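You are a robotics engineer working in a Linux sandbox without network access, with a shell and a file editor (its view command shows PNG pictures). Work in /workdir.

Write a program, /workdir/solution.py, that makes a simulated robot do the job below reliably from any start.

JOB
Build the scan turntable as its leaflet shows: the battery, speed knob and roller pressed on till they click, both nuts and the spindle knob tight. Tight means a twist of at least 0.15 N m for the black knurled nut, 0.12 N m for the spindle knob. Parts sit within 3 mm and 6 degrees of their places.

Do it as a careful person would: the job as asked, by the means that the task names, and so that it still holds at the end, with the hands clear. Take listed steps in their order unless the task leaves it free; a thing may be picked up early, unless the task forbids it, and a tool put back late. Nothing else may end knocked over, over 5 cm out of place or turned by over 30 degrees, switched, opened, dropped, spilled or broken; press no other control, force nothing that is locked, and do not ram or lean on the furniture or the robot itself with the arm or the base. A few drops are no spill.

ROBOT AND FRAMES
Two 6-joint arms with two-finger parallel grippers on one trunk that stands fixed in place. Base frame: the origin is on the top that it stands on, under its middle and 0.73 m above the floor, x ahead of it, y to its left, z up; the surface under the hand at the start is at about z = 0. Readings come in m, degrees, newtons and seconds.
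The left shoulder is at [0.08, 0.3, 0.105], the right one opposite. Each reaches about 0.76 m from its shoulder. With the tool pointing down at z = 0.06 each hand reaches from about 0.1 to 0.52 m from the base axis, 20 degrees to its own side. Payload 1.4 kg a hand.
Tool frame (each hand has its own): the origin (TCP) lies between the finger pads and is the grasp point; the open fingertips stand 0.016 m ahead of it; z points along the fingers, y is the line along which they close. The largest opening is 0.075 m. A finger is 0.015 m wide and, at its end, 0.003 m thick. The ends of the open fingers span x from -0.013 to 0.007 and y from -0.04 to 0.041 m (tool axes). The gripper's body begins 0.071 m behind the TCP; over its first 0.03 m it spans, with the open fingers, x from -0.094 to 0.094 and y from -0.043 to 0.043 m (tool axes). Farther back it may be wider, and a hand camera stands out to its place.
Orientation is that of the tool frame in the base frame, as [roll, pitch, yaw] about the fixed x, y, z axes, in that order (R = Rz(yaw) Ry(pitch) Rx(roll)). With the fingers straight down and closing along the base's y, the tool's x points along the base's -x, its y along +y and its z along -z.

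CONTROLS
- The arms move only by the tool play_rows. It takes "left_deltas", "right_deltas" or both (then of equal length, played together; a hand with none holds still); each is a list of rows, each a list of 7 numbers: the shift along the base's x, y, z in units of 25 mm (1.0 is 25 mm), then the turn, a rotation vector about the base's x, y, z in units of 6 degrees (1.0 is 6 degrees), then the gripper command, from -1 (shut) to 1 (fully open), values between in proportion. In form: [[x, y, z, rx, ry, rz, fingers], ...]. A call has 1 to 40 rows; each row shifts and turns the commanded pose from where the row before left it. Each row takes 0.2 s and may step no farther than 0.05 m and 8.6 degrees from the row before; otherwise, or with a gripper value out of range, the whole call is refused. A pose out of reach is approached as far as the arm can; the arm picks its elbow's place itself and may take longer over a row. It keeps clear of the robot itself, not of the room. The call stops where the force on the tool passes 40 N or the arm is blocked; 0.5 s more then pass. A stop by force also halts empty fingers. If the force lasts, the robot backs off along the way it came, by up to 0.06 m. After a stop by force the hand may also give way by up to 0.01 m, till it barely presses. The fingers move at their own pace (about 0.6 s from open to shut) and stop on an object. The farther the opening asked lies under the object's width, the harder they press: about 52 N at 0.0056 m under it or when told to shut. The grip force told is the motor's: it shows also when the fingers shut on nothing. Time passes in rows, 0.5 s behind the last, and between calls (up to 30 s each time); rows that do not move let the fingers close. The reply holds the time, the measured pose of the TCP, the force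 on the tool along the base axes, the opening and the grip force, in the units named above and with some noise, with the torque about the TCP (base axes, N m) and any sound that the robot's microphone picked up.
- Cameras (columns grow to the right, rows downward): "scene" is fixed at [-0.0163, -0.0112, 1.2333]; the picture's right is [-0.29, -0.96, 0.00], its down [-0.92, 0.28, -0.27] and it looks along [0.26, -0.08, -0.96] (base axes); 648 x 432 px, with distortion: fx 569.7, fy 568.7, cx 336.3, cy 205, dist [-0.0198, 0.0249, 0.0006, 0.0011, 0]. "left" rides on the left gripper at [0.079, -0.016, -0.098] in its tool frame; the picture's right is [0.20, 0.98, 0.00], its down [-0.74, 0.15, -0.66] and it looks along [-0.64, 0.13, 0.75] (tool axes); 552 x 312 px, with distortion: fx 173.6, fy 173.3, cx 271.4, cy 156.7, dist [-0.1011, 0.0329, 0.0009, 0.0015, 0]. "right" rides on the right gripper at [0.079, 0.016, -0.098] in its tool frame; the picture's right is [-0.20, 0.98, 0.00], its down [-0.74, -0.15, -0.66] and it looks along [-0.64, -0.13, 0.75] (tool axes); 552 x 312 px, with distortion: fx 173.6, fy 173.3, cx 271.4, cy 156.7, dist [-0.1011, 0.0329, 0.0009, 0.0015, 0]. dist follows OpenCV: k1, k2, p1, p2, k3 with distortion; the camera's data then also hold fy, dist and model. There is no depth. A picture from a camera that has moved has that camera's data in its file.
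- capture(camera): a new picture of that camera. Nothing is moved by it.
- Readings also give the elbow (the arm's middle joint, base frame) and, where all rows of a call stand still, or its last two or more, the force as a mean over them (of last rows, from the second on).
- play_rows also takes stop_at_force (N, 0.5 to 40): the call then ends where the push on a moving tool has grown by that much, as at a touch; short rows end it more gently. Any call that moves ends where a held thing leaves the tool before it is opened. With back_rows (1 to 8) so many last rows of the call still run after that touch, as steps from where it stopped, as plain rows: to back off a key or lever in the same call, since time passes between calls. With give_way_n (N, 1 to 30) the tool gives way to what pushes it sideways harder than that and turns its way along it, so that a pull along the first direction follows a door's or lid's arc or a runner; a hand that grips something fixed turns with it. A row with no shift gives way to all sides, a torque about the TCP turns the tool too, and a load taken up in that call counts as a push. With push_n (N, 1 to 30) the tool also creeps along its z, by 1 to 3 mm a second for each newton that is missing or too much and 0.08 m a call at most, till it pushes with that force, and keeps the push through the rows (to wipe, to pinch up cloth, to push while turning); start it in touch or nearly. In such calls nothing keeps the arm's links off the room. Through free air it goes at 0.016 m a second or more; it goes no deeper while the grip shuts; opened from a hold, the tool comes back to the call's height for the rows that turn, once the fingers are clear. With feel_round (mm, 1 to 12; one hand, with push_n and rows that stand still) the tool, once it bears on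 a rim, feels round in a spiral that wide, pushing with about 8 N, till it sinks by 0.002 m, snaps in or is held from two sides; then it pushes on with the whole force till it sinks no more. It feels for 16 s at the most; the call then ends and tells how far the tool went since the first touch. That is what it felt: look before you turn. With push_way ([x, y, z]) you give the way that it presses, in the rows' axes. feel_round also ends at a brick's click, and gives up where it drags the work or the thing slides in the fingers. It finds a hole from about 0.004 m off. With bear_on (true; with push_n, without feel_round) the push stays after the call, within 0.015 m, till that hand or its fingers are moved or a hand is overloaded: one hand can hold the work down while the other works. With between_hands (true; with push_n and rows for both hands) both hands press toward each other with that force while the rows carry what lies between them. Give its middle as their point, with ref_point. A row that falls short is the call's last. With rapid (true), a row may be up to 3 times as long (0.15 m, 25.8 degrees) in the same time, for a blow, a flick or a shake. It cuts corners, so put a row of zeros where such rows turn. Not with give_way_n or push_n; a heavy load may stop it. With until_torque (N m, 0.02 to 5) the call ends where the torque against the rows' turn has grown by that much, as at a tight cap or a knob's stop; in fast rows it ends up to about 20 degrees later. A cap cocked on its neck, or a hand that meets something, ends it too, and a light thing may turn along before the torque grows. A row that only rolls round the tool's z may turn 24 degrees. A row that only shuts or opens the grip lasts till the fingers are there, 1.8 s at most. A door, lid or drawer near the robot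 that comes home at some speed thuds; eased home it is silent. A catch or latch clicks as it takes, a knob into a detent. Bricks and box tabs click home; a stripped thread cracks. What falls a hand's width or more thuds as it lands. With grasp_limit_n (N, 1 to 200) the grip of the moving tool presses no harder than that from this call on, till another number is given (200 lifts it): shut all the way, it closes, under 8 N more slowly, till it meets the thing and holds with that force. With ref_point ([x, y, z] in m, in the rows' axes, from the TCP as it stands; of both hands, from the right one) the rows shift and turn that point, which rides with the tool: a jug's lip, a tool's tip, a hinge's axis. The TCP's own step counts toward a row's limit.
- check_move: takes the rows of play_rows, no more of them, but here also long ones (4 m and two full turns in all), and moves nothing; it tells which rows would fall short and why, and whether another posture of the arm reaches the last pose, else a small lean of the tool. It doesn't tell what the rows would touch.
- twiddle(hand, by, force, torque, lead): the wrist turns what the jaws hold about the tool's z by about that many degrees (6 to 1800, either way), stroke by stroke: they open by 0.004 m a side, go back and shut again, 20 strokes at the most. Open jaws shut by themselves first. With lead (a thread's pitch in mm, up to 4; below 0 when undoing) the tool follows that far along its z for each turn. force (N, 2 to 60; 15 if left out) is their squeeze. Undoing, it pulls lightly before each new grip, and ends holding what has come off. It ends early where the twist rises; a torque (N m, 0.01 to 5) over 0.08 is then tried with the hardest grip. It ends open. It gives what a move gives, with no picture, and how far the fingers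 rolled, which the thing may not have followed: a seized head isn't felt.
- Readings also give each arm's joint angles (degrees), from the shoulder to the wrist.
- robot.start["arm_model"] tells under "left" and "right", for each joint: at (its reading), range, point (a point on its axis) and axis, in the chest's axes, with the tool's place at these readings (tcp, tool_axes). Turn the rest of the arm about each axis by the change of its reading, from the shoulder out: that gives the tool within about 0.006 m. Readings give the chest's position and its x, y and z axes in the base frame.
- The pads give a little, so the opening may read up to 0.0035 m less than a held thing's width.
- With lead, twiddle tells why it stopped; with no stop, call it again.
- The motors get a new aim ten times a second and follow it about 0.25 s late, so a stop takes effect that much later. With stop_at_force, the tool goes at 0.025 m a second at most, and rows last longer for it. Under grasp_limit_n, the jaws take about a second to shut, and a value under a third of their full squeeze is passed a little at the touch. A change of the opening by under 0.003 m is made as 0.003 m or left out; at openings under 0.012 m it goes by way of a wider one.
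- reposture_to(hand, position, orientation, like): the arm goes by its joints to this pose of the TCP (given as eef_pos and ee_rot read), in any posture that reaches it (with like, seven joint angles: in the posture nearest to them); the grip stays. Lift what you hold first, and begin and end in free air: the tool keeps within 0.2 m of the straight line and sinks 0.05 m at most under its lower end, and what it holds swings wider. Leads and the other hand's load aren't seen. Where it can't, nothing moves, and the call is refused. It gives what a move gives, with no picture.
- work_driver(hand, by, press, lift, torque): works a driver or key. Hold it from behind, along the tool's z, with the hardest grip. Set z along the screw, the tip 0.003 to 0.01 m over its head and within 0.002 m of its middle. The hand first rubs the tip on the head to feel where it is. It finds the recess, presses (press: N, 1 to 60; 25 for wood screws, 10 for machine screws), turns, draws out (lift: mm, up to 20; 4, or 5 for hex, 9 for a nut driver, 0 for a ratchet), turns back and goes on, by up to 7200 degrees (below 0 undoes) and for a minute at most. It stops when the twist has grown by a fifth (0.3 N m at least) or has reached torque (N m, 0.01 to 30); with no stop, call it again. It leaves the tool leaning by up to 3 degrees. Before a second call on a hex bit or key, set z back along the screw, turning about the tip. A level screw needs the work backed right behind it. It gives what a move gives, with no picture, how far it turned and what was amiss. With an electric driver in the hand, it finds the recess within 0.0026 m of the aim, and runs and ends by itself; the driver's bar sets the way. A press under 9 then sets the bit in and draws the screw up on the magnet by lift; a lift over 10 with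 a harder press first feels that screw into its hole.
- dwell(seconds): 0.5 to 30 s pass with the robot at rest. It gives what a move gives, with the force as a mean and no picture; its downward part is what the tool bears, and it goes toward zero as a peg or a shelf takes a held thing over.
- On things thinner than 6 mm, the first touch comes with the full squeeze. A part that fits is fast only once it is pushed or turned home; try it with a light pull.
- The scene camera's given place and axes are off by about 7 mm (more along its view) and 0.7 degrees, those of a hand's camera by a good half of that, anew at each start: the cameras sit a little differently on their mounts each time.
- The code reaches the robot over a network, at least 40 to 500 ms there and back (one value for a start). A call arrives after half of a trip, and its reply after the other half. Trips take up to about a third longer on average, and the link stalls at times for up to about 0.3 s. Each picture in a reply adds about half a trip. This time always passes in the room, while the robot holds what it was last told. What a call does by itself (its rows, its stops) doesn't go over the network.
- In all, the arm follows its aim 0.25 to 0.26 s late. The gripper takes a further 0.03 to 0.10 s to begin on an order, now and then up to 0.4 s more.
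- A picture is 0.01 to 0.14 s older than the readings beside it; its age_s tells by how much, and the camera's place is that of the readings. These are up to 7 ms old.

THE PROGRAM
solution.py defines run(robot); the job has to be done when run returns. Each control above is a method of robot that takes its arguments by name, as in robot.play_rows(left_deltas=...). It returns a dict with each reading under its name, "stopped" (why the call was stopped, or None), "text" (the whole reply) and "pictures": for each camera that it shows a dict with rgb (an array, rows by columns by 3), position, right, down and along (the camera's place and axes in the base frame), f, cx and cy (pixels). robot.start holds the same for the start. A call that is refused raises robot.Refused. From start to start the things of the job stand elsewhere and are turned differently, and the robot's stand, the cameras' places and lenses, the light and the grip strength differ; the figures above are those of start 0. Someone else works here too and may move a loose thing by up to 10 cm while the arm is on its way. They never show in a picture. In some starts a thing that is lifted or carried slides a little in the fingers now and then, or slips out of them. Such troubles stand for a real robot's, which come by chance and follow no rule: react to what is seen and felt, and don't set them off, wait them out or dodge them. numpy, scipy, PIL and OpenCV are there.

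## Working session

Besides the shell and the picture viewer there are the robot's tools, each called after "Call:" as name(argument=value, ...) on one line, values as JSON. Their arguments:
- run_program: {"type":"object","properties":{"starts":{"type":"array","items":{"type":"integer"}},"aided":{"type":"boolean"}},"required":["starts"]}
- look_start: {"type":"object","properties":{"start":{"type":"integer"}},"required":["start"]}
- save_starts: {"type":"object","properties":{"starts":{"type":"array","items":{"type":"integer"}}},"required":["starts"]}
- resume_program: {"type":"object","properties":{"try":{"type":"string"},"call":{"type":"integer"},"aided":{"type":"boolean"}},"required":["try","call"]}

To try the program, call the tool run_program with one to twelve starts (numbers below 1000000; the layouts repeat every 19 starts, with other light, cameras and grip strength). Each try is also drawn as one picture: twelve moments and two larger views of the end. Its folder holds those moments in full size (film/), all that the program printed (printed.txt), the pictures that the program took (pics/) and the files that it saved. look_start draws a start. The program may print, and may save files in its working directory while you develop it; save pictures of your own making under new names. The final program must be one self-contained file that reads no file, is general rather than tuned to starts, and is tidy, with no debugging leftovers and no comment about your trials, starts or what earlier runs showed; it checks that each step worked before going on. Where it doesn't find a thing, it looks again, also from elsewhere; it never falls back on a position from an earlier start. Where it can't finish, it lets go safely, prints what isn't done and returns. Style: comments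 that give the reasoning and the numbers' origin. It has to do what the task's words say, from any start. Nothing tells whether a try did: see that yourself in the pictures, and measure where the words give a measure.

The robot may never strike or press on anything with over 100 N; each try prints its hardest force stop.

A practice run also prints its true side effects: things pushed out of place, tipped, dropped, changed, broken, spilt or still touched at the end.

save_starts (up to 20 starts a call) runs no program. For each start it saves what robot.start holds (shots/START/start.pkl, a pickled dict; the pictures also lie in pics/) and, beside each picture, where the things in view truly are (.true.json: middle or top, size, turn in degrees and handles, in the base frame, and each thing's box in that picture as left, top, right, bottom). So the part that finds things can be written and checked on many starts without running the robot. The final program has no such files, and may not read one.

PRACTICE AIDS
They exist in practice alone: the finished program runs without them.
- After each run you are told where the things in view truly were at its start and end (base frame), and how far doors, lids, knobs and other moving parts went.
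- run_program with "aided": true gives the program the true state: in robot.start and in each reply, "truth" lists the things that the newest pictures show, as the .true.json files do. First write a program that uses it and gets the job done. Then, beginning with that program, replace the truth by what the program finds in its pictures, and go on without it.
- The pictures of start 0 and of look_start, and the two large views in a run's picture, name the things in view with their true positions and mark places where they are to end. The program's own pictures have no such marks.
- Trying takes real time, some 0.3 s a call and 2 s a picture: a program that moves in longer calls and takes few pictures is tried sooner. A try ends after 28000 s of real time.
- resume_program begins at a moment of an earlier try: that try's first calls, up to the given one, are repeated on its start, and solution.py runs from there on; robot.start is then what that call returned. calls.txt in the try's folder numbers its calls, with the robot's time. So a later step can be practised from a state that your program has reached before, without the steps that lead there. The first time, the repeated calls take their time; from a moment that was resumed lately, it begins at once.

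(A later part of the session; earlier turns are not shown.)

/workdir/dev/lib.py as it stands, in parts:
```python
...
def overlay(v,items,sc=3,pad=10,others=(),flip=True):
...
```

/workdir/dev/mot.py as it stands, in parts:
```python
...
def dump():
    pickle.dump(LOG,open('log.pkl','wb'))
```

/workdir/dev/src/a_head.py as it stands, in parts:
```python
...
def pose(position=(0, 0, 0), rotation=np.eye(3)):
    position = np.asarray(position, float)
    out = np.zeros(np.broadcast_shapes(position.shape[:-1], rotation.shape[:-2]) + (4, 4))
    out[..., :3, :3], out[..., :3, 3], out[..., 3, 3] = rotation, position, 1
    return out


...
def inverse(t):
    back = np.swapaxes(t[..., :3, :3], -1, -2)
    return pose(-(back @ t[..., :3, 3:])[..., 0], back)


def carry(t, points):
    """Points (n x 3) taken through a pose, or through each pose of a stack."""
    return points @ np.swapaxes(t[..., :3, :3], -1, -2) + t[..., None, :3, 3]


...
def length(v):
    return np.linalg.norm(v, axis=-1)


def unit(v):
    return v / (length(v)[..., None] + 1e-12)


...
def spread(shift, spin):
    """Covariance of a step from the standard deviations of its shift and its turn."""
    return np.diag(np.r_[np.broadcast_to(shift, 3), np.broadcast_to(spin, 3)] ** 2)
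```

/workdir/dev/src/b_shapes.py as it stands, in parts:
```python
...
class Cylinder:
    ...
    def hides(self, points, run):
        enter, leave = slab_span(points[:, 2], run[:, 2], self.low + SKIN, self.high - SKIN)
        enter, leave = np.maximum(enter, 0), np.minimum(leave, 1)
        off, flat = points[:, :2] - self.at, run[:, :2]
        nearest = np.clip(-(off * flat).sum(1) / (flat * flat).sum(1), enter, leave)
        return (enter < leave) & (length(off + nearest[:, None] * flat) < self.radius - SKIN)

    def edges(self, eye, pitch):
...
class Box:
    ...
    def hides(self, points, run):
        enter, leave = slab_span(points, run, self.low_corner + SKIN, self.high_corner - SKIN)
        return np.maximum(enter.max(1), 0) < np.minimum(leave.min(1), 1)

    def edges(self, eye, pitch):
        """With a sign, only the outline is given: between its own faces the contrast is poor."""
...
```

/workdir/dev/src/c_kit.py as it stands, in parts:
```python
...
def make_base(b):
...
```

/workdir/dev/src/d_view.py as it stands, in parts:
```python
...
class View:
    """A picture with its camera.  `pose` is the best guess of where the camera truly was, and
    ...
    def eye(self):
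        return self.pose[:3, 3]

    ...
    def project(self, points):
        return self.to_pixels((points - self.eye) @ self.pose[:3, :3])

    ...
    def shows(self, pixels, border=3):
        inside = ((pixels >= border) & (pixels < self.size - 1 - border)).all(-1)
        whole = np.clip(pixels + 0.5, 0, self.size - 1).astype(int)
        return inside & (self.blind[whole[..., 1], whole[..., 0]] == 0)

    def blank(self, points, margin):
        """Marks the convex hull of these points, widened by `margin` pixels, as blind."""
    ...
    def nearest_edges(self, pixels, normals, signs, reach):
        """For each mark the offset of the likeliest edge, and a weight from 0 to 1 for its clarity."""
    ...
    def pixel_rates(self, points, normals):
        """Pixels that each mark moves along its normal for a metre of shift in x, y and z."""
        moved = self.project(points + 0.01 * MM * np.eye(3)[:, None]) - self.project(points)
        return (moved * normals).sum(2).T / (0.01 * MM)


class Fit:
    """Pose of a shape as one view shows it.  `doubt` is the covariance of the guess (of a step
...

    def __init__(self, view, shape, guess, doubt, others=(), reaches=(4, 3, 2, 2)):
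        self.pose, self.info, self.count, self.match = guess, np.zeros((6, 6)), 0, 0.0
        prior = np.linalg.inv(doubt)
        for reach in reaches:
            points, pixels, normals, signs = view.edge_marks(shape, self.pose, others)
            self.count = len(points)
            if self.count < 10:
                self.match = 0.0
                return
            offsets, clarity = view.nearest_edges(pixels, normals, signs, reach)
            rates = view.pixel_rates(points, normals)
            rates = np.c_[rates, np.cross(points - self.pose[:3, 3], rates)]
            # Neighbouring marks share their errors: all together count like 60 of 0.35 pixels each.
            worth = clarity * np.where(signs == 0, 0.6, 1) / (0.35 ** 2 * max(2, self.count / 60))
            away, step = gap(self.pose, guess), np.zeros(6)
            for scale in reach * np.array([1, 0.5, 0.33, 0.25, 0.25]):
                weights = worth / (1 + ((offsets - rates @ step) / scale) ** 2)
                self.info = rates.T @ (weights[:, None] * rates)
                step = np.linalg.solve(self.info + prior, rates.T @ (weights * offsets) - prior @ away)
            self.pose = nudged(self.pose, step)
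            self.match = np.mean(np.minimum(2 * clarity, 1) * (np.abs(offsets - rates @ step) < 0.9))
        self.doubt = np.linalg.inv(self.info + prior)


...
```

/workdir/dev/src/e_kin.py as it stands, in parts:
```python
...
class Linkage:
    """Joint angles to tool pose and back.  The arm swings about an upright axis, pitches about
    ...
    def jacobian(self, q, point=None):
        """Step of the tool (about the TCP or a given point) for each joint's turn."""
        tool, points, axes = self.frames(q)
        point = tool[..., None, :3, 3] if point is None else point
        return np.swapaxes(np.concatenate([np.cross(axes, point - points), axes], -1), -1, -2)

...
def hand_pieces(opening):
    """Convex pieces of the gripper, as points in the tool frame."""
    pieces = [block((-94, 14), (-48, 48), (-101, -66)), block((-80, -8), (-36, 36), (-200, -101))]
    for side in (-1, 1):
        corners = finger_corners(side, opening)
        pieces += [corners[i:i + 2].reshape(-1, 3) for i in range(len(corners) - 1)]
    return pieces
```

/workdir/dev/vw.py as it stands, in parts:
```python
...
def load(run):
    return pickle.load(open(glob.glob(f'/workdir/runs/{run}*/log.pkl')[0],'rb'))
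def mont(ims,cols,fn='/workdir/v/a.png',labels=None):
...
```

```bash
cd /workdir/dev; cat mot.py vw.py lib.py fke.py; cat e5.py | head -80
```

```text
import cv2
CAMP={'right':np.array([0.079,0.016,-0.098]),'left':np.array([0.079,-0.016,-0.098])}
class Arm:
    def __init__(s, robot, side):
        s.robot=robot; s.side=side
        st=robot.start
        s.kin=Kin(st['arm_model'][side],np.array(st['chest position']))
        s.take(st); s.cp=s.p.copy(); s.cR=s.R.copy(); s.g=1.0; s.cq=s.q.copy()
    def take(s,r):
        s.r=r; s.p=np.array(r[s.side+'_eef_pos']); s.R=rpy(r[s.side+'_ee_rot'])
        s.q=np.radians(np.array(r[s.side+'_joint angles'])[s.kin.idx])
        s.F=np.array(r[s.side+'_wrist_force']); s.T=np.array(r[s.side+'_ft_torque']); s.w=r[s.side+'_opening']
        return r
    def play(s,poses,**kw):
        rows=[]
        for p,R in poses:
            rows.append(list((p-s.cp)/0.025)+list(np.degrees(logr(R@s.cR.T))/6)+[s.g]); s.cp=p; s.cR=R
        for i in range(0,len(rows),40):
            r=s.take(s.robot.play_rows(**{s.side+'_deltas':rows[i:i+40]},**kw))
            if r['stopped']:
                print('STOP',r['stopped']); s.cp=s.p.copy(); s.cR=s.R.copy(); break
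        s.cq=s.kin.ik(s.cp,s.cR,s.q)[0]
        return r
    def goq(s,q,g=None):
        if g is not None: s.g=g
        for n in range(1,80):
            ps=[s.kin.fk(s.cq+(q-s.cq)*i/n) for i in range(1,n+1)]
            al=[(s.cp,s.cR)]+ps
            if all(np.linalg.norm(a[0]-b[0])<0.045 and np.linalg.norm(logr(a[1]@b[1].T))<np.radians(8.3) for a,b in zip(al,al[1:])): break
        return s.play(ps)
    def goj(s,p,R,g=None):
        q,e,a=s.kin.ik(np.array(p,float),R,s.cq,1)
        if e>0.001: print('unreach',p,e,a)
        return s.goq(q,g)
    def go(s,p,R=None,g=None,step=0.04,ang=8.0,**kw):
        R=s.cR if R is None else R; p=np.array(p,float)
        if g is not None: s.g=g
        w=logr(R@s.cR.T)
        n=max(1,int(np.ceil(max(np.linalg.norm(p-s.cp)/step,np.degrees(np.linalg.norm(w))/ang))))
        return s.play([(s.cp+(p-s.cp)*i/n,rv(w*i/n)@s.cR) for i in range(1,n+1)],**kw)
LOG=[]
def snap(a,tag='',cam=None):
    cam=cam or a.side
    r=a.robot.capture(camera=cam)
    LOG.append(dict(tag=tag,side=a.side,cam=cam,pic=r['pictures'][cam],q=a.q.copy(),p=a.p.copy(),R=a.R.copy(),w=a.w,truth=r.get('truth'),F=a.F,T=a.T))
    return r['pictures'][cam]
def dump():
    pickle.dump(LOG,open('log.pkl','wb'))
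import pickle,cv2,numpy as np,glob,json,sys
def load(run):
    return pickle.load(open(glob.glob(f'/workdir/runs/{run}*/log.pkl')[0],'rb'))
def mont(ims,cols,fn='/workdir/v/a.png',labels=None):
    h=max(i.shape[0] for i in ims); w=max(i.shape[1] for i in ims)
    rows=(len(ims)+cols-1)//cols
    W=np.zeros((rows*h,cols*w,3),np.uint8)
    for i,im in enumerate(ims):
        im=np.ascontiguousarray(im).copy()
        cv2.putText(im,str(labels[i] if labels is not None else i),(3,14),0,0.5,(255,255,0),1,cv2.LINE_AA)
        W[i//cols*h:i//cols*h+im.shape[0],i%cols*w:i%cols*w+im.shape[1]]=im
    cv2.imwrite(fn,W[:,:,::-1])
def gam(im,g=0.7): return (255*(im/255.)**g).astype(np.uint8)
def proj(c,P):
    d=np.asarray(P,float)-c['position']; z=d@c['along']; x=d@c['right']/z; y=d@c['down']/z
    r2=x*x+y*y; k=c['dist']; g=1+k[0]*r2+k[1]*r2*r2
    return np.stack([(x*g+2*k[2]*x*y+k[3]*(r2+2*x*x))*c['f']+c['cx'],(y*g+k[2]*(r2+2*y*y)+2*k[3]*x*y)*c['fy']+c['cy']],-1)
def virt(c,T,half,n=270):
    z=np.array(T)-c['position']; D=np.linalg.norm(z); z=z/D
    x=np.cross(z,[0,0,1.]); x/=np.linalg.norm(x); y=np.cross(z,x)
    g=(np.arange(n)-(n-1)/2)/n*2*half
    P=np.array(T)+g[None,:,None]*x+g[:,None,None]*y
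    uv=proj(c,P).astype('f4')
    return cv2.remap(c['rgb'],uv[...,0],uv[...,1],cv2.INTER_CUBIC)
def zoom(im,x0,y0,x1,y1,sc=4,g=0.5,step=20):
    o=cv2.resize(gam(im,g)[y0:y1,x0:x1],None,fx=sc,fy=sc,interpolation=cv2.INTER_CUBIC)
    for x in range(-(-x0//step)*step,x1,step):
        for y in range(-(-y0//step)*step,y1,step):
            cv2.circle(o,(int((x-x0+.5)*sc),int((y-y0+.5)*sc)),1,(255,0,0),-1)
        cv2.putText(o,str(x),(int((x-x0)*sc)-12,o.shape[0]-4),0,0.4,(255,255,0),1)
    for y in range(-(-y0//step)*step,y1,step): cv2.putText(o,str(y),(0,int((y-y0)*sc)+6),0,0.4,(255,255,0),1)
    return o
import os; os.environ['OMP_NUM_THREADS']='1'; os.environ['OPENBLAS_NUM_THREADS']='1'
import glob as _g, pickle, json, time, sys
for _f in sorted(_g.glob('/workdir/dev/src/*.py')): exec(compile(open(_f).read(),_f,'exec'))
from vw import load,mont,gam,zoom
np.set_printoptions(precision=2,suppress=True,linewidth=200)
def overlay(v,items,sc=3,pad=10,others=(),flip=True):
    im=cv2.resize(gam(v.rgb.astype(np.uint8)),None,fx=sc,fy=sc,interpolation=cv2.INTER_CUBIC); U=[]
    for (sh,pl),col in zip(items,itertools.cycle([(255,0,0),(0,255,255),(255,255,0)])):
        uv=v.edge_marks(sh,pl,others)[1]; U.append(uv)
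        for u in uv: cv2.circle(im,tuple(((u+.5)*sc-.5).round().astype(int)),1,col,-1)
    uv=np.vstack(U)
    if len(uv) and pad is not None:
        lo=np.maximum((uv.min(0)-pad)*sc,0).astype(int); hi=((uv.max(0)+pad)*sc).astype(int); im=im[lo[1]:hi[1],lo[0]:hi[0]]
    return im[::-1,::-1] if flip else im
import os; os.environ['OMP_NUM_THREADS']='1'
from bfit import *
np.set_printoptions(precision=2,suppress=True,linewidth=200)
V,b=pickle.load(open('V2.pkl','rb'))
def gtorque(k,q):
    p,R,J,pt=k.fk(q,True); ax=J[3:].T
    ms=[(1,(pt[1]+pt[2])/2,1.2),(2,(pt[2]+pt[3])/2,1.0),(3,pt[4],0.45),(4,pt[5],0.35),(5,p+R@[0.005,0,-0.09],0.7)]
    return np.array([sum(np.cross(c-pt[j],[0,0,-9.81*m])@ax[j] for i,c,m in ms if i>=j) for j in range(6)])
if __name__=='__main__':
  for run,st in(('005_start17',17),('005_start4',4)):
    s=pickle.load(open(f'../shots/{st}/start.pkl','rb'))
    for side in('right','left'):
        k=Kin(s['arm_model'][side],np.array(s['chest position']))
        W=[v for v in V if v.run==run and v.l['side']==side]
        Q=np.array([k.ik(v.l['p'],v.l['R'],v.l['q'])[0] for v in W])
        print('ik vs read q',np.degrees(np.abs(Q-[v.l['q'] for v in W]).max(0)))
        G=np.array([gtorque(k,q) for q in Q])
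        v=W[0]; mR=v.l['R'].T@v.R0; mp=v.l['R'].T@(v.C0-v.l['p'])
        def res(x,mode):
            out=[]
            for v,q,g in zip(W,Q,G):
                dq=x[:6]+(x[18:24]*g if mode>0 else 0)+(x[24:30]*np.tanh(g/0.05) if mode>1 else 0)
                p,R=k.fk(q+dq); Rc=R@rv(x[6:9])@mR; C=p+R@(mp+x[9:12])
                Rb=rv(x[12:15])@v.Rb; Rt=Rb@v.R; Ct=Rb@v.C+v.cb+x[15:18]
                # error of the base's middle as seen, and of the orientation
                T=np.array([0,0,0.02]); seen=v.R.T@(T-v.C)
                out.append(np.r_[(Rc@seen+C-(Rb@T+v.cb+x[15:18]))*1000,np.degrees(logr(Rt@Rc.T))*2])
            return np.r_[np.ravel(out),x[6:9]*100,x[9:12]*200,x[12:14]*5000,x[17]*5000,x[14]*100,x[15:17]*1000,x[:6]*10,x[18:30]*10]
        for mode in(0,1,2):
            r=least_squares(res,np.zeros(30),args=(mode,),loss='soft_l1'); e=r.fun[:6*len(W)].reshape(-1,6)/[1,1,1,2,2,2]
            print(run,side,len(W),'mode',mode,'mad',np.median(np.abs(e),0)*1.48,'off',np.degrees(r.x[:6]),'mount',np.degrees(r.x[6:9]),r.x[9:12]*1000,'base',r.x[15:17]*1000, '\n     comp',np.degrees(r.x[18:24]),'play',np.degrees(r.x[24:]))
def run(robot):
    t0=time.time()
    rng=np.random.default_rng(1)
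    A={s:Arm(robot,s) for s in ['right','left']}
    home=lambda s:(np.array([0.2,(-1 if s=='right' else 1)*0.45,0.2]),Rz((-1 if s=='right' else 1)*45)@Ry(-20)@DOWN)
    for s in A:
        A[s].goj([0.33,(-1 if s=='right' else 1)*0.3,0.2],Ry(-20)@DOWN); A[s].goj(*home(s))
    snap(A['left'],cam='scene'); things=LOG[-1]['truth']
    r,l=A['right'],A['left']
    for s in A:
        a=A[s]; a.goj([0.47,-0.15 if s=='right' else -0.02,0.17],Rz(0 if s=='right' else -20)@Ry(-42)@DOWN)
        for g in (1,0.5,0,-0.5,-1,1):
            a.g=g; a.play([(a.cp,a.cR)]*4); snap(a,'own')
        a.goj(*home(s))
    r.goj([0.33,-0.12,0.30],Rz(50)@Ry(-62)@DOWN)
    for yaw,g in ((-90,1),(-45,1),(0,1),(0,-1),(45,1),(90,1),(90,-1)):
        l.goj([0.385,0.03,0.13],Rz(-40)@Ry(-15)@Rz(yaw)@DOWN,g); l.play([(l.cp,l.cR)]*3); snap(r,'grip'); LOG[-1]['other']=(l.p,l.R,l.w,l.q)
    l.g=1
    for s in A: A[s].goj(*home(s))
    # dead bands
    DB=[]
    for p,R in [([0.45,-0.1,0.14],Rz(27)@Ry(-25)@DOWN),([0.25,-0.3,0.12],DOWN)]:
        r.goj(p,R); q0=r.cq.copy()
        for d in [0.2]*7+[-0.2]*14+[0.2]*10+[0,0,0]+[-2,0,2,0,-2,0]:
            q0=q0+np.radians(d); r.play([r.kin.fk(q0)]); DB.append((q0.copy(),r.q.copy(),r.p.copy(),r.R.copy(),r.F,r.T,r.r['time_s']))
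    pickle.dump(DB,open('db.pkl','wb'))
    r.goj(*home('right'))
    sp=View_hit(LOG[0]['pic'],(365,269),0.015)
    tg=[(t['name'],np.array(t['centre']),t['size'][0]) for t in things if t['name'] in('black knurled nut','speed knob') or (t['name']=='ball post' and -0.3<t['centre'][1]<-0.2)]
    tg+=[('spindle knob',sp,0.03)]; things=things+[dict(name='x',centre=sp,size=[.04,.04,.03],yaw=0)]
    for side in A:
        a=A[side]
        for nm,c,sz in tg:
            if (c[1]>0.0)!=(side=='left'): continue
            for el in (25,40,65):
                best=None
                for it in range(9000):
                    az=rng.uniform(0,360); e=el+rng.uniform(-7,7); dist=rng.uniform(0.06,0.2)
                    if best and dist>best[0]: continue
                    cam=c+dist*(Rz(az)@Ry(-e)@np.array([-1,0,0.]))*np.array([1,1,-1])
                    R=Rz(az+rng.uniform(-35,35))@Ry(-rng.uniform(0,75))@DOWN
                    d=R.T@(c-cam); d/=np.linalg.norm(d)
                    if d@np.array([-0.55,0,0.835])<0.95 or d[0]<-0.56: continue
                    p=cam-R@CAMP[side]
                    if clear(side,p,R,things)<0.015: continue
                    q,er,an=a.kin.ik(p,R,None,3)
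                    if er>0.0005: continue
                    best=(dist,q)
                if best:
                    safe_go(a,best[1],things); snap(a,nm); LOG[-1]['c']=c
        p,R=a.kin.fk(a.cq); p[2]=max(p[2],0.16); a.goq(a.kin.ik(p,R,a.cq,2)[0])
        a.goj(*home(side))
    dump(); print('wall',time.time()-t0)
def View_hit(c,uv,z):
    d=c['right']*(uv[0]-c['cx'])/c['f']+c['down']*(uv[1]-c['cy'])/c['f']+c['along']
    return c['position']+d*(z-c['position'][2])/d[2]
```

View /workdir/start0/pics/000_scene.png

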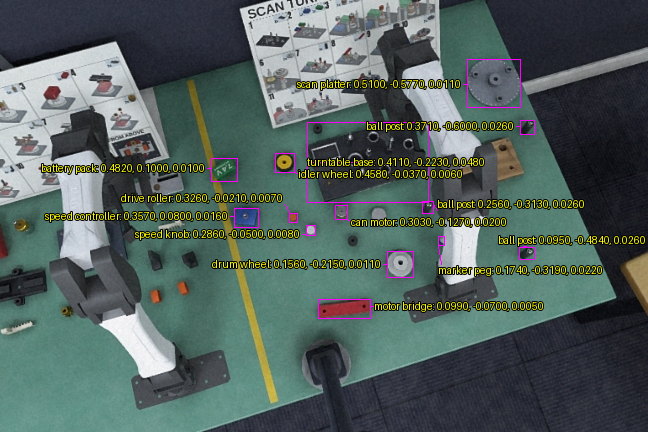

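```bash
cd /workdir/dev; cat > t6.py <<'E'
from lib import *
s=pickle.load(open('../shots/17/start.pkl','rb'))
k=Linkage(s['arm_model']['right'],np.array(s['chest position']))
print(np.degrees(k.low),np.degrees(k.high),np.degrees(k.zero)); print(k.points,k.axes,k.tool)
DB=pickle.load(open('../runs/007_start17/db.pkl','rb'))
for part in (DB[:40],DB[40:]):
    E=[];Tq=[]
    for c,q,p,R,F,T,t in part:
        qq=k.inverse(pose(p,R)); E.append(c-qq); Tq.append(k.jacobian(qq).T@np.r_[F,T])
    E=np.array(E);Tq=np.array(Tq)
    for j in range(6):
        a,b=np.polyfit(E[:,j],Tq[:,j],1); print(j,'kp %.1f'%a,'b %.3f'%b,'res %.3f'%np.std(Tq[:,j]-a*E[:,j]-b),'range',np.degrees([E[:,j].min(),E[:,j].max()]))
print(np.degrees(E))
print({k_:v for k_,v in s['pictures']['right'].items() if k_!='rgb'})
print([k_ for k_ in s])
E
python t6.py; cat bfit.py | head -70
```

```text
[-148.  -88.    2.  -88.    2. -118.] [173. 118. 175.  88. 178. 118.] [ 0.   24.94 73.83 81.23 90.    0.  ]
[[ 0.06 -0.3   0.06]
 [ 0.08 -0.3   0.11]
 [ 0.19 -0.3   0.34]
 [ 0.44 -0.3   0.37]
 [ 0.44 -0.3   0.29]
 [ 0.44 -0.3   0.29]] [[ 0.  0.  1.]
 [ 0.  1.  0.]
 [ 0.  1.  0.]
 [ 0.  1.  0.]
 [-1.  0. -0.]
 [-0.  0. -1.]] [[-1.    0.    0.    0.4 ]
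 [ 0.    1.    0.   -0.3 ]
 [ 0.    0.   -1.    0.13]
 [ 0.    0.    0.    1.  ]]
0 kp -20.4 b 0.047 res 0.254 range [-0.48  0.48]
1 kp -19.5 b 0.162 res 0.346 range [-0.94  1.11]
2 kp -49.2 b -0.148 res 0.504 range [-1.46  0.48]
3 kp -9.2 b 0.100 res 0.405 range [-0.89  0.8 ]
4 kp 2.6 b -0.015 res 0.098 range [-0.78  0.84]
5 kp -3.8 b 0.002 res 0.035 range [-0.55  0.59]
0 kp -6.8 b -0.007 res 0.119 range [-0.86  0.54]
1 kp -15.2 b 0.003 res 0.098 range [-0.72  0.81]
2 kp -30.3 b -0.110 res 0.263 range [-0.89  0.51]
3 kp -2.5 b -0.053 res 0.161 range [-0.93  0.75]
4 kp 5.1 b -0.003 res 0.086 range [-0.8   0.65]
5 kp -3.9 b 0.004 res 0.035 range [-0.65  0.84]
[[-0.86 -0.06  0.24  0.43  0.5  -0.16]
 [-0.59  0.13  0.4   0.57  0.6   0.01]
 [-0.44  0.38  0.51  0.41  0.6   0.05]
 [-0.38  0.51  0.5   0.39  0.51  0.21]
 [-0.1   0.76  0.33  0.41  0.62  0.2 ]
 [ 0.17  0.34  0.4   0.35  0.64  0.17]
 [ 0.06  0.59  0.46  0.43  0.65  0.36]
 [-0.14  0.35  0.28  0.26  0.35  0.16]
 [-0.12  0.16  0.11  0.12  0.14 -0.02]
 [-0.29 -0.13 -0.05 -0.12  0.04 -0.09]
 [-0.35 -0.26 -0.25 -0.3  -0.06 -0.25]
 [-0.43 -0.42 -0.37 -0.31 -0.27 -0.33]
 [-0.41 -0.56 -0.49 -0.45 -0.48 -0.41]
 [-0.45 -0.65 -0.54 -0.61 -0.58 -0.65]
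 [-0.05 -0.61 -0.62 -0.57 -0.4  -0.35]
 [-0.27 -0.72 -0.4  -0.58 -0.6  -0.37]
 [-0.23 -0.47 -0.53 -0.8  -0.8  -0.43]
 [-0.17 -0.58 -0.43 -0.79 -0.6   0.03]
 [-0.28 -0.55 -0.32 -0.93 -0.79 -0.18]
 [-0.11 -0.64 -0.42 -0.84 -0.48 -0.21]
 [-0.22 -0.59 -0.59 -0.72 -0.77 -0.42]
 [-0.04 -0.35 -0.39 -0.47 -0.57 -0.25]
 [ 0.04 -0.1  -0.23 -0.28 -0.37 -0.06]
 [ 0.1   0.12 -0.1  -0.12 -0.17  0.1 ]
 [ 0.29  0.2   0.04  0.15  0.03  0.38]
 [ 0.41  0.33  0.26  0.3   0.23  0.51]
 [ 0.45  0.41  0.38  0.31  0.42  0.65]
 [ 0.35  0.56  0.2   0.44  0.3   0.45]
 [ 0.42  0.71  0.31  0.68  0.51  0.72]
 [ 0.54  0.44  0.33  0.63  0.6   0.84]
 [ 0.25  0.63  0.05  0.73  0.5   0.45]
 [ 0.25  0.63  0.03  0.75  0.5   0.45]
 [ 0.25  0.65  0.01  0.75  0.5   0.45]
 [ 0.23  0.65  0.01  0.75  0.5   0.43]
 [ 0.03 -0.49 -0.67 -0.56 -0.33  0.23]
 [-0.02 -0.44 -0.69 -0.59 -0.44  0.18]
 [ 0.52  0.81  0.28  0.71  0.5   0.72]
 [ 0.52  0.79  0.28  0.74  0.5   0.72]
 [-0.14 -0.66 -0.87 -0.38 -0.56 -0.25]
 [-0.19 -0.64 -0.89 -0.38 -0.66 -0.29]]
{'position': array([ 0.32, -0.28,  0.22]), 'right': array([0.19, 0.98, 0.01]), 'down': array([ 0.74, -0.15,  0.66]), 'along': array([ 0.65, -0.12, -0.75]), 'f': 173.6, 'cx': 271.4, 'cy': 156.7, 'fy': 173.3, 'dist': array([-0.1 ,  0.03,  0.  ,  0.  ,  0.  ]), 'model': 'radial', 'age_s': 0.034}
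['stopped', 'text', 'time_s', 'left_eef_pos', 'left_ee_rot', 'left_wrist_force', 'left_ft_torque', 'left_opening', 'left_grip_force', 'left_joint angles', 'left_elbow', 'right_eef_pos', 'right_ee_rot', 'right_wrist_force', 'right_ft_torque', 'right_opening', 'right_grip_force', 'right_joint angles', 'right_elbow', 'chest position', 'chest axes', 'pictures', 'arm_model']
from vis import *; from vw import *
from scipy.optimize import least_squares
import copy
BP=dict(ph=10,fx=-90,fy=40,fa=29,fb=18,fi=2.5,fz=16,px=-90,py=-33,pd=15,pr=2.5,pz=16,mx=-30,mr=17,mi=13.5,mz=22,sx=50,rd=48,rr=13,ri=9.5,rz=20,
  tx=-30,ty=43,tr=6,tz=56,tr2=3,tz2=78,ax=0,ar=6,az=38,ar2=3.5,az2=56,sr=8,sz=38,sr2=5,sz2=88,sr3=3,sz3=97,hx=125,hy=70)
def base(b):
    b=type('B',(),{k:v*MM for k,v in b.items()})
    L=[(('b',0,0,b.hx,b.hy,0,b.ph),(50,28,1),(1,1)),(('r',b.fx,b.fy,b.fa,b.fb,b.fz),(16,10),(-1,)),(('r',b.fx,b.fy,b.fa-b.fi,b.fb-b.fi,b.fz),(16,10),(1,))]
    for s in(-1,1):
        L+=[(('c',b.px+s*b.pd,b.py,b.pr,b.ph,b.pz),(6,6,2),(0,0,0))]
        L+=[(('c',b.tx,s*b.ty,b.tr,b.ph,b.tz),(10,0,12),(0,0,0)),(('c',b.tx,s*b.ty,b.tr2,b.tz,b.tz2),(6,0,6),(0,0,0))]
    for x,y,r,ri,z in [(b.mx,0,b.mr,b.mi,b.mz)]+[(b.sx+b.rd*np.cos(a),b.rd*np.sin(a),b.rr,b.ri,b.rz) for a in np.radians([0,120,240])]:
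        L+=[(('c',x,y,r,b.ph,z),(28,20,3),(-1,0,0)),(('o',x,y,ri,z),(24,),(1,))]
    L+=[(('c',b.ax,0,b.ar,b.ph,b.az),(10,0,8),(0,0,0)),(('c',b.ax,0,b.ar2,b.az,b.az2),(6,0,5),(0,0,0))]
    L+=[(('c',b.sx,0,b.sr,b.ph,b.sz),(14,0,8),(0,0,0)),(('c',b.sx,0,b.sr2,b.sz,b.sz2),(8,0,12),(0,0,0)),(('c',b.sx,0,b.sr3,b.sz2,b.sz3),(6,0,3),(0,0,0))]
    return L
def gmask(L,side):
    ims=np.array([l['pic']['rgb'] for l in L if l['cam']==side and l['w']>0.07]).astype('f4').mean(3)
    sd=np.percentile(ims,92,axis=0); m=(sd<np.percentile(sd[290:,230:320],95)*1.25+8).astype(np.uint8); m[:125]=0
    return cv2.dilate(m,np.ones((9,9),np.uint8))>0
def vis_edges(v,M,mask):
    P,T,S,I=outline(M,v.C)
    ok=~blocked([m[0] for m in M],P,v.C)&(((P-v.C)@v.R)[:,2]>0.03)
    uv=v.proj(P); ok&=(uv>4).all(1)&(uv[:,0]<v.w-5)&(uv[:,1]<v.h-5)
    ui=np.clip(uv.astype(int),0,[v.w-1,v.h-1]); ok&=~mask[ui[:,1],ui[:,0]]
    # plate: silhouette edges only (top edges whose side faces away, bottom edges whose side faces the camera)
    out=np.cross(T,[0,0,1]); front=((v.C-P)*out).sum(1)>0
    ok&=~((I==0)&(P[:,2]>0.001)&front)
    S=np.where((I==0)&front,-1*-1,S)
    return P,T,S,I,ok
def move(v,x):
    w=copy.copy(v); w.R=rv(x[:3])@v.R; w.C=v.C+x[3:]; return w
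def coarse(v,M,mask,rng=8):
    best=(-1,None); L=cv2.GaussianBlur(v.img.mean(2),(0,0),1.3); G=np.dstack([cv2.Sobel(L,-1,1,0),cv2.Sobel(L,-1,0,1)])/8
    P,T,S,I,ok=vis_edges(v,M,mask*False); ok&=S!=0; P,T,S=P[ok],T[ok],S[ok]
    if len(P)<30: return v
    G[mask]=0
    g=np.radians(np.arange(-rng,rng+.1,0.6)); ax=P.mean(0)-v.C; ax/=np.linalg.norm(ax); a1=np.cross(ax,[0,0,1.]); a1/=np.linalg.norm(a1); a2=np.cross(ax,a1)
    Rs=Rot.from_rotvec((g[:,None,None]*a1+g[None,:,None]*a2).reshape(-1,3)).as_matrix()
    for roll in np.radians([-4,-2,0,2,4]):
      for sc in(-0.03,0,0.03):
        w=move(v,np.r_[ax*roll,sc*(P.mean(0)-v.C)]); _,t,n=normals(w,P,T)
        uv=w.pix(np.einsum('ni,kij->knj',P-w.C,Rs@w.R))
        s=np.clip((cv2.remap(G,uv.astype('f4'),None,cv2.INTER_LINEAR)*n).sum(2)*S,-0.03,0.06).sum(1)
        k=s.argmax()
        if s[k]>best[0]: best=(s[k],w,Rs[k])
    w=copy.copy(best[1]); w.R=best[2]@w.R; return w
def match(v,M,mask,K):
    P,T,S,I,ok=vis_edges(v,M,mask); idx=np.where(ok)[0]
    uv,t,n=normals(v,P[ok],T[ok]); d,m=response(v,uv,t,n,S[ok],K); off,g=peaks(d,m,K/1.5)
    k=g>0.025
    return idx[k],(uv+off[:,None]*n)[k],n[k],np.minimum(g[k]/0.1,1)*np.where(S[ok][k]==0,0.6,1)
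def refine(v,M,mask,Ks=(6,4,3,2,2)):
    for K in Ks:
        idx,q,n,w=match(v,M,mask,K); P=outline(M,v.C)[0][idx]
        f=lambda x:np.r_[((move(v,x).proj(P)-q)*n).sum(1)*w,x[:3]*3,x[3:]*30]
        r=least_squares(f,np.zeros(6),loss='cauchy',f_scale=K/6,x_scale=[.01]*3+[.002]*3); v=move(v,r.x)
    v.n=len(idx); v.res=np.median(np.abs(r.fun[:-6]/w)); return v
def draw(v,M,mask,sc=3):
    P,T,S,I,ok=vis_edges(v,M,mask); uv=v.proj(P[ok])
    im=cv2.resize(gam(v.rgb),None,fx=sc,fy=sc,interpolation=cv2.INTER_CUBIC)
    for u in uv: cv2.circle(im,tuple(((u+.5)*sc-.5).round().astype(int)),1,(255,0,0),-1)
    lo=np.maximum((uv.min(0)-8)*sc,0).astype(int); hi=((uv.max(0)+8)*sc).astype(int)
    return im[lo[1]:hi[1],lo[0]:hi[0]][::-1,::-1]
def local(l,b):
    v=View(l['pic']); Rb=Rz(b['yaw']); c=np.array([*b['centre'][:2],0])
    v.R0=v.R; v.C0=v.C; v.R=Rb.T@v.R; v.C=Rb.T@(v.C-c); v.Rb=Rb; v.cb=c; v.l=l; return v
def fitrun(run,M,sel=None):
    L=load(run); out=[]
    b=[t for l in L for t in l['truth'] if t['name']=='turntable base'][0]
```

```bash
cd /workdir; df -h . | tail -1; ls runs/007_start17 runs/007_start17/pics | head -30; head -20 runs/007_start17/calls.txt | cut -c1-250; cat runs/007_start17/pics/*1_*.json | head -c 900; python - <<'E'
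import json,pickle
print(json.dumps(json.load(open('/workdir/shots/17/pics/000_scene.true.json')))[:1500])
E
```

```text
/dev/vda        252G  2.1G   80G   3% /
runs/007_start17:
calls.txt
db.pkl
film
film.png
log.pkl
pics
printed.txt
solution.py

runs/007_start17/pics:
000_left.json
000_left.png
000_right.json
000_right.png
000_scene.json
000_scene.png
006_scene.json
006_scene.png
010_right.json
010_right.png
012_right.json
012_right.png
014_right.json
014_right.png
017_right.json
017_right.png
019_right.json
019_right.png
021_right.json
1 1.3 s play_rows
2 3.2 s play_rows
3 4.6 s play_rows
4 6.5 s play_rows
5 6.8 s capture
6 10.2 s play_rows
7 11.8 s play_rows
8 12.0 s capture
9 13.9 s play_rows
10 14.1 s capture
11 16.0 s play_rows
12 16.2 s capture
13 18.1 s play_rows
14 18.4 s capture
15 20.2 s play_rows
16 20.5 s capture
17 22.7 s play_rows
18 23.0 s capture
19 26.5 s play_rows
20 31.0 s play_rows
{"position": [0.3428, -0.1367, 0.1931], "right": [0.1505, 0.9796, 0.1332], "down": [0.1136, -0.151, 0.982], "along": [0.9821, -0.1326, -0.134], "f": 173.6, "cx": 271.4, "cy": 156.7, "fy": 173.3, "dist": [-0.1011, 0.0329, 0.0009, 0.0015, 0], "model": "radial", "age_s": 0.04}{"position": [0.3469, 0.0072, 0.1955], "right": [0.2003, 0.9697, -0.14], "down": [0.1607, 0.1084, 0.981], "along": [0.9664, -0.219, -0.1341], "f": 173.6, "cx": 271.4, "cy": 156.7, "fy": 173.3, "dist": [-0.1011, 0.0329, 0.0009, 0.0015, 0], "model": "radial", "age_s": 0.024}{"position": [0.215, -0.2962, 0.177], "right": [-0.9663, -0.2558, 0.0291], "down": [-0.1613, 0.6894, 0.7061], "along": [-0.2008, 0.6777, -0.7075], "f": 173.6, "cx": 271.4, "cy": 156.7, "fy": 173.3, "dist": [-0.1011, 0.0329, 0.0009, 0.0015, 0], "model": "radial", "age_s": 0.046}{"time_s": 0.0, "things": [{"name": "turntable base", "centre":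 [0.411, -0.149, 0.048], "size": [0.25, 0.14, 0.097], "yaw": -90.0, "tilt": 0, "foot_top_z": [0.0, 0.097], "box": [289, 139, 402, 228]}, {"name": "speed controller", "centre": [0.308, 0.113, 0.016], "size": [0.046, 0.036, 0.031], "yaw": 73.0, "tilt": 0, "foot_top_z": [0.0, 0.031], "box": [260, 256, 282, 275]}, {"name": "can motor", "centre": [0.489, 0.072, 0.02], "size": [0.026, 0.026, 0.039], "yaw": 13.0, "tilt": 0, "foot_top_z": [0.0, 0.039], "box": [248, 190, 260, 203]}, {"name": "idler wheel", "centre": [0.239, 0.048, 0.006], "size": [0.044, 0.044, 0.012], "yaw": 179.0, "tilt": 0, "foot_top_z": [0.0, 0.012], "box": [299, 267, 318, 287]}, {"name": "drum wheel", "centre": [0.284, -0.14, 0.011], "size": [0.056, 0.056, 0.022], "yaw": -24.0, "tilt": 0, "foot_top_z": [0.0, 0.022], "box": [356, 214, 379, 237]}, {"name": "ball post", "centre": [0.514, -0.06, 0.026], "size": [0.018, 0.018, 0.052], "yaw": 32.0, "tilt": 0, "foot_top_z": [0.0, 0.052], "box": [291, 156, 299, 170]}, {"name": "ball post", "centre": [0.228, -0.448, 0.026], "size": [0.018, 0.018, 0.052], "yaw": -156.0, "tilt": 0, "foot_top_z": [0.0, 0.052], "box": [484, 178, 491, 192]}, {"name": "ball post", "centre": [0.254, -0.265, 0.026], "size": [0.018, 0.018, 0.052], "yaw": -17.0, "tilt": 0, "foot_top_z": [0.0, 0.052], "box": [413, 203, 422, 216]}, {"name": "motor bridge", "centre": [0.404, 0.17, 0.005], "size": [0.026, 0.11, 0.01], "yaw": -50.0, "tilt": 
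```

```bash
cd /workdir/dev; cat > dims.py <<'E'
"""bundle fit of shape sizes: views with free relative pose (with prior)"""
from lib import *
def all_rows(shape,eye): return np.vstack(shape.marks+[e for s in shape.solids for e in s.edges(eye,shape.pitch)])
def bundle(items,make,sizes,free,iters=4,sig=2.0,verbose=True):
    # items: list of dict(view,pose,guess,doubt,others)
    sizes=dict(sizes); s0=dict(sizes)
    for it in range(iters):
        sh=make(sizes); shs=[make({**sizes,k:sizes[k]+1e-3}) for k in free]
        H=np.eye(len(free))/sig**2; g=np.array([(s0[k]-sizes[k])/sig**2 for k in free]); ms=[]
        for I in items:
            v=I['view']; f=Fit(v,sh,I['guess'],I['doubt'],I.get('others',()),reaches=(3,2,2),start=I['pose']); I['pose']=f.pose; I['fit']=f
            if f.count<10: continue
            pl=f.pose; eye=carry(inverse(pl),v.eye[None])[0]; rows=all_rows(sh,eye)
            D=[]
            for s in shs:
                r2=all_rows(s,eye); D.append((r2[:,:3]-rows[:,:3])/1e-3 if r2.shape==rows.shape else rows[:,:3]*0)
            D=np.array(D)@pl[:3,:3].T
            P=carry(pl,rows[:,:3]); px=v.project(P); ok=v.shows(px)&~sh.hides(rows[:,:3],eye)
            for o in I.get('others',()):
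                b=inverse(o.pose); ok&=~o.shape.hides(carry(b,P),carry(b,v.eye[None])[0])
            P,px,rows,D=P[ok],px[ok],rows[ok],D[:,ok]
            al=unit(v.project(P+1e-4*rows[:,3:6]@pl[:3,:3].T)-px); n=al[:,::-1]*[-1,1]
            off,cl=v.nearest_edges(px,n,rows[:,6],2); R=v.pixel_rates(P,n)
            A=np.c_[R,np.cross(P-pl[:3,3],R)]; B=np.einsum('knj,nj->nk',D,R)
            w=cl*np.where(rows[:,6]==0,.6,1)/(0.35**2*2)/(1+(off/0.5)**2)
            pr=np.linalg.inv(I['doubt']); AA=A.T@(w[:,None]*A)+pr; AB=A.T@(w[:,None]*B); ga=A.T@(w*off)-pr@gap(pl,I['guess'])
            H+=B.T@(w[:,None]*B)-AB.T@np.linalg.solve(AA,AB); g+=B.T@(w*off)-AB.T@np.linalg.solve(AA,ga); ms.append(f.match)
        d=np.linalg.solve(H,g)
        for k,x in zip(free,d): sizes[k]+=float(np.clip(1.3*x,-1.5,1.5))
    if verbose: print('match %.2f'%np.mean(ms),' '.join('%s=%.2f(%.2f)'%(k,sizes[k],s) for k,s in zip(free,np.sqrt(np.diag(np.linalg.inv(H))))))
    return sizes
def handview(l):
    v=View(l['pic']); tool=pose(l['p'],l['R'])
    for piece in hand_pieces(l['w']): v.blank(carry(tool,piece),3)
    return v
E
python - <<'E'
import re
p='/workdir/dev/src/d_view.py'; s=open(p).read()
s=s.replace("others=(), reaches=(4, 3, 2, 2)):\n        self.pose, self.info, self.count, self.match = guess, np.zeros((6, 6)), 0, 0.0\n","others=(), reaches=(4, 3, 2, 2), start=None):\n        self.pose, self.doubt = guess if start is None else start, doubt\n        self.info, self.count, self.match = np.zeros((6, 6)), 0, 0.0\n")
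open(p,'w').write(s)
E
cat > t7.py <<'E'
import pickle,numpy as np
V,b=pickle.load(open('V2.pkl','rb')); old=[(v.run,v.l,v.R,v.C) for v in V]
pickle.dump(old,open('V3.pkl','wb'))
E
python t7.py; cat > t8.py <<'E'
from dims import *
old=pickle.load(open('V3.pkl','rb')); items=[]
for run,l,R,C in old:
    v=handview(l); pl=v.pose@inverse(pose(C,R)); items.append(dict(view=v,pose=pl,guess=pl,doubt=spread(0.02,0.2),run=run,l=l))
t=time.time()
free=[k for k in BASE_SIZES if k not in('hx','hy')]
for run in('005_start17','005_start4',None):
    s=bundle([i for i in items if run in(None,i['run'])],make_base,BASE_SIZES,free,iters=5)
print(time.time()-t,{k:round(v,1) for k,v in s.items()})
pickle.dump([(i['run'],i['l'],i['pose']) for i in items],open('V4.pkl','wb'))
sh=make_base(s)
big=sorted(items,key=lambda i:length(i['view'].eye-i['pose'][:3,3]))[:4]
mont([cv2.resize(overlay(i['view'],[(sh,i['pose'])],sc=3,pad=4),(800,500)) for i in big],2)
E
python t8.py
```

```text
match 0.79 ph=9.88(0.08) fx=-88.27(0.04) fy=37.66(0.05) fa=61.50(0.07) fb=40.24(0.07) fi=5.34(0.04) fz=15.49(0.08) px=-88.71(0.05) py=-34.86(0.06) pd=14.03(0.04) pr=2.21(0.03) pz=16.72(0.09) mx=-29.31(0.04) mr=17.57(0.03) mi=12.54(0.03) mz=21.60(0.06) sx=51.94(0.03) rd=48.12(0.02) rr=13.49(0.02) ri=8.49(0.03) rz=21.58(0.06) tx=-29.59(0.04) ty=43.11(0.03) tr=5.99(0.03) tz=54.44(0.09) tr2=2.38(0.03) tz2=73.44(0.11) ax=1.30(0.05) ar=6.39(0.04) az=38.98(0.12) ar2=3.33(0.05) az2=57.05(0.13) sr=8.81(0.04) sz=39.11(0.10) sr2=4.71(0.04) sz2=83.23(0.12) sr3=2.29(0.05) sz3=94.05(0.13)
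match 0.82 ph=10.64(0.08) fx=-88.55(0.04) fy=37.89(0.05) fa=61.59(0.06) fb=39.73(0.06) fi=4.65(0.04) fz=15.86(0.08) px=-89.00(0.06) py=-34.84(0.06) pd=14.08(0.05) pr=2.18(0.03) pz=17.16(0.10) mx=-29.43(0.04) mr=17.27(0.02) mi=13.04(0.03) mz=21.93(0.07) sx=51.99(0.03) rd=48.27(0.02) rr=13.19(0.02) ri=9.03(0.02) rz=22.02(0.06) tx=-29.53(0.04) ty=43.06(0.03) tr=6.13(0.02) tz=55.07(0.10) tr2=2.61(0.03) tz2=73.39(0.11) ax=1.32(0.05) ar=6.45(0.03) az=39.91(0.11) ar2=3.55(0.04) az2=57.96(0.12) sr=8.91(0.03) sz=40.17(0.10) sr2=4.77(0.03) sz2=84.06(0.12) sr3=2.44(0.05) sz3=94.28(0.12)
match 0.80 ph=10.26(0.05) fx=-88.42(0.03) fy=37.79(0.04) fa=61.50(0.05) fb=40.04(0.04) fi=5.03(0.03) fz=15.65(0.05) px=-88.87(0.04) py=-34.87(0.04) pd=14.06(0.03) pr=2.20(0.02) pz=16.94(0.07) mx=-29.37(0.03) mr=17.41(0.02) mi=12.80(0.02) mz=21.77(0.05) sx=51.96(0.02) rd=48.21(0.02) rr=13.33(0.01) ri=8.79(0.02) rz=21.80(0.04) tx=-29.61(0.03) ty=43.09(0.02) tr=6.04(0.02) tz=54.73(0.06) tr2=2.47(0.02) tz2=73.40(0.08) ax=1.29(0.03) ar=6.42(0.03) az=39.50(0.08) ar2=3.46(0.03) az2=57.53(0.09) sr=8.90(0.02) sz=39.79(0.07) sr2=4.79(0.02) sz2=83.85(0.07) sr3=2.33(0.04) sz3=94.19(0.08)
109.47377920150757 {'ph': 10.3, 'fx': -88.4, 'fy': 37.8, 'fa': 61.5, 'fb': 40.0, 'fi': 5.0, 'fz': 15.6, 'px': -88.9, 'py': -34.9, 'pd': 14.1, 'pr': 2.2, 'pz': 16.9, 'mx': -29.4, 'mr': 17.4, 'mi': 12.8, 'mz': 21.8, 'sx': 52.0, 'rd': 48.2, 'rr': 13.3, 'ri': 8.8, 'rz': 21.8, 'tx': -29.6, 'ty': 43.1, 'tr': 6.0, 'tz': 54.7, 'tr2': 2.5, 'tz2': 73.4, 'ax': 1.3, 'ar': 6.4, 'az': 39.5, 'ar2': 3.5, 'az2': 57.5, 'sr': 8.9, 'sz': 39.8, 'sr2': 4.8, 'sz2': 83.8, 'sr3': 2.3, 'sz3': 94.2, 'hx': 250.0, 'hy': 140.0}
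```

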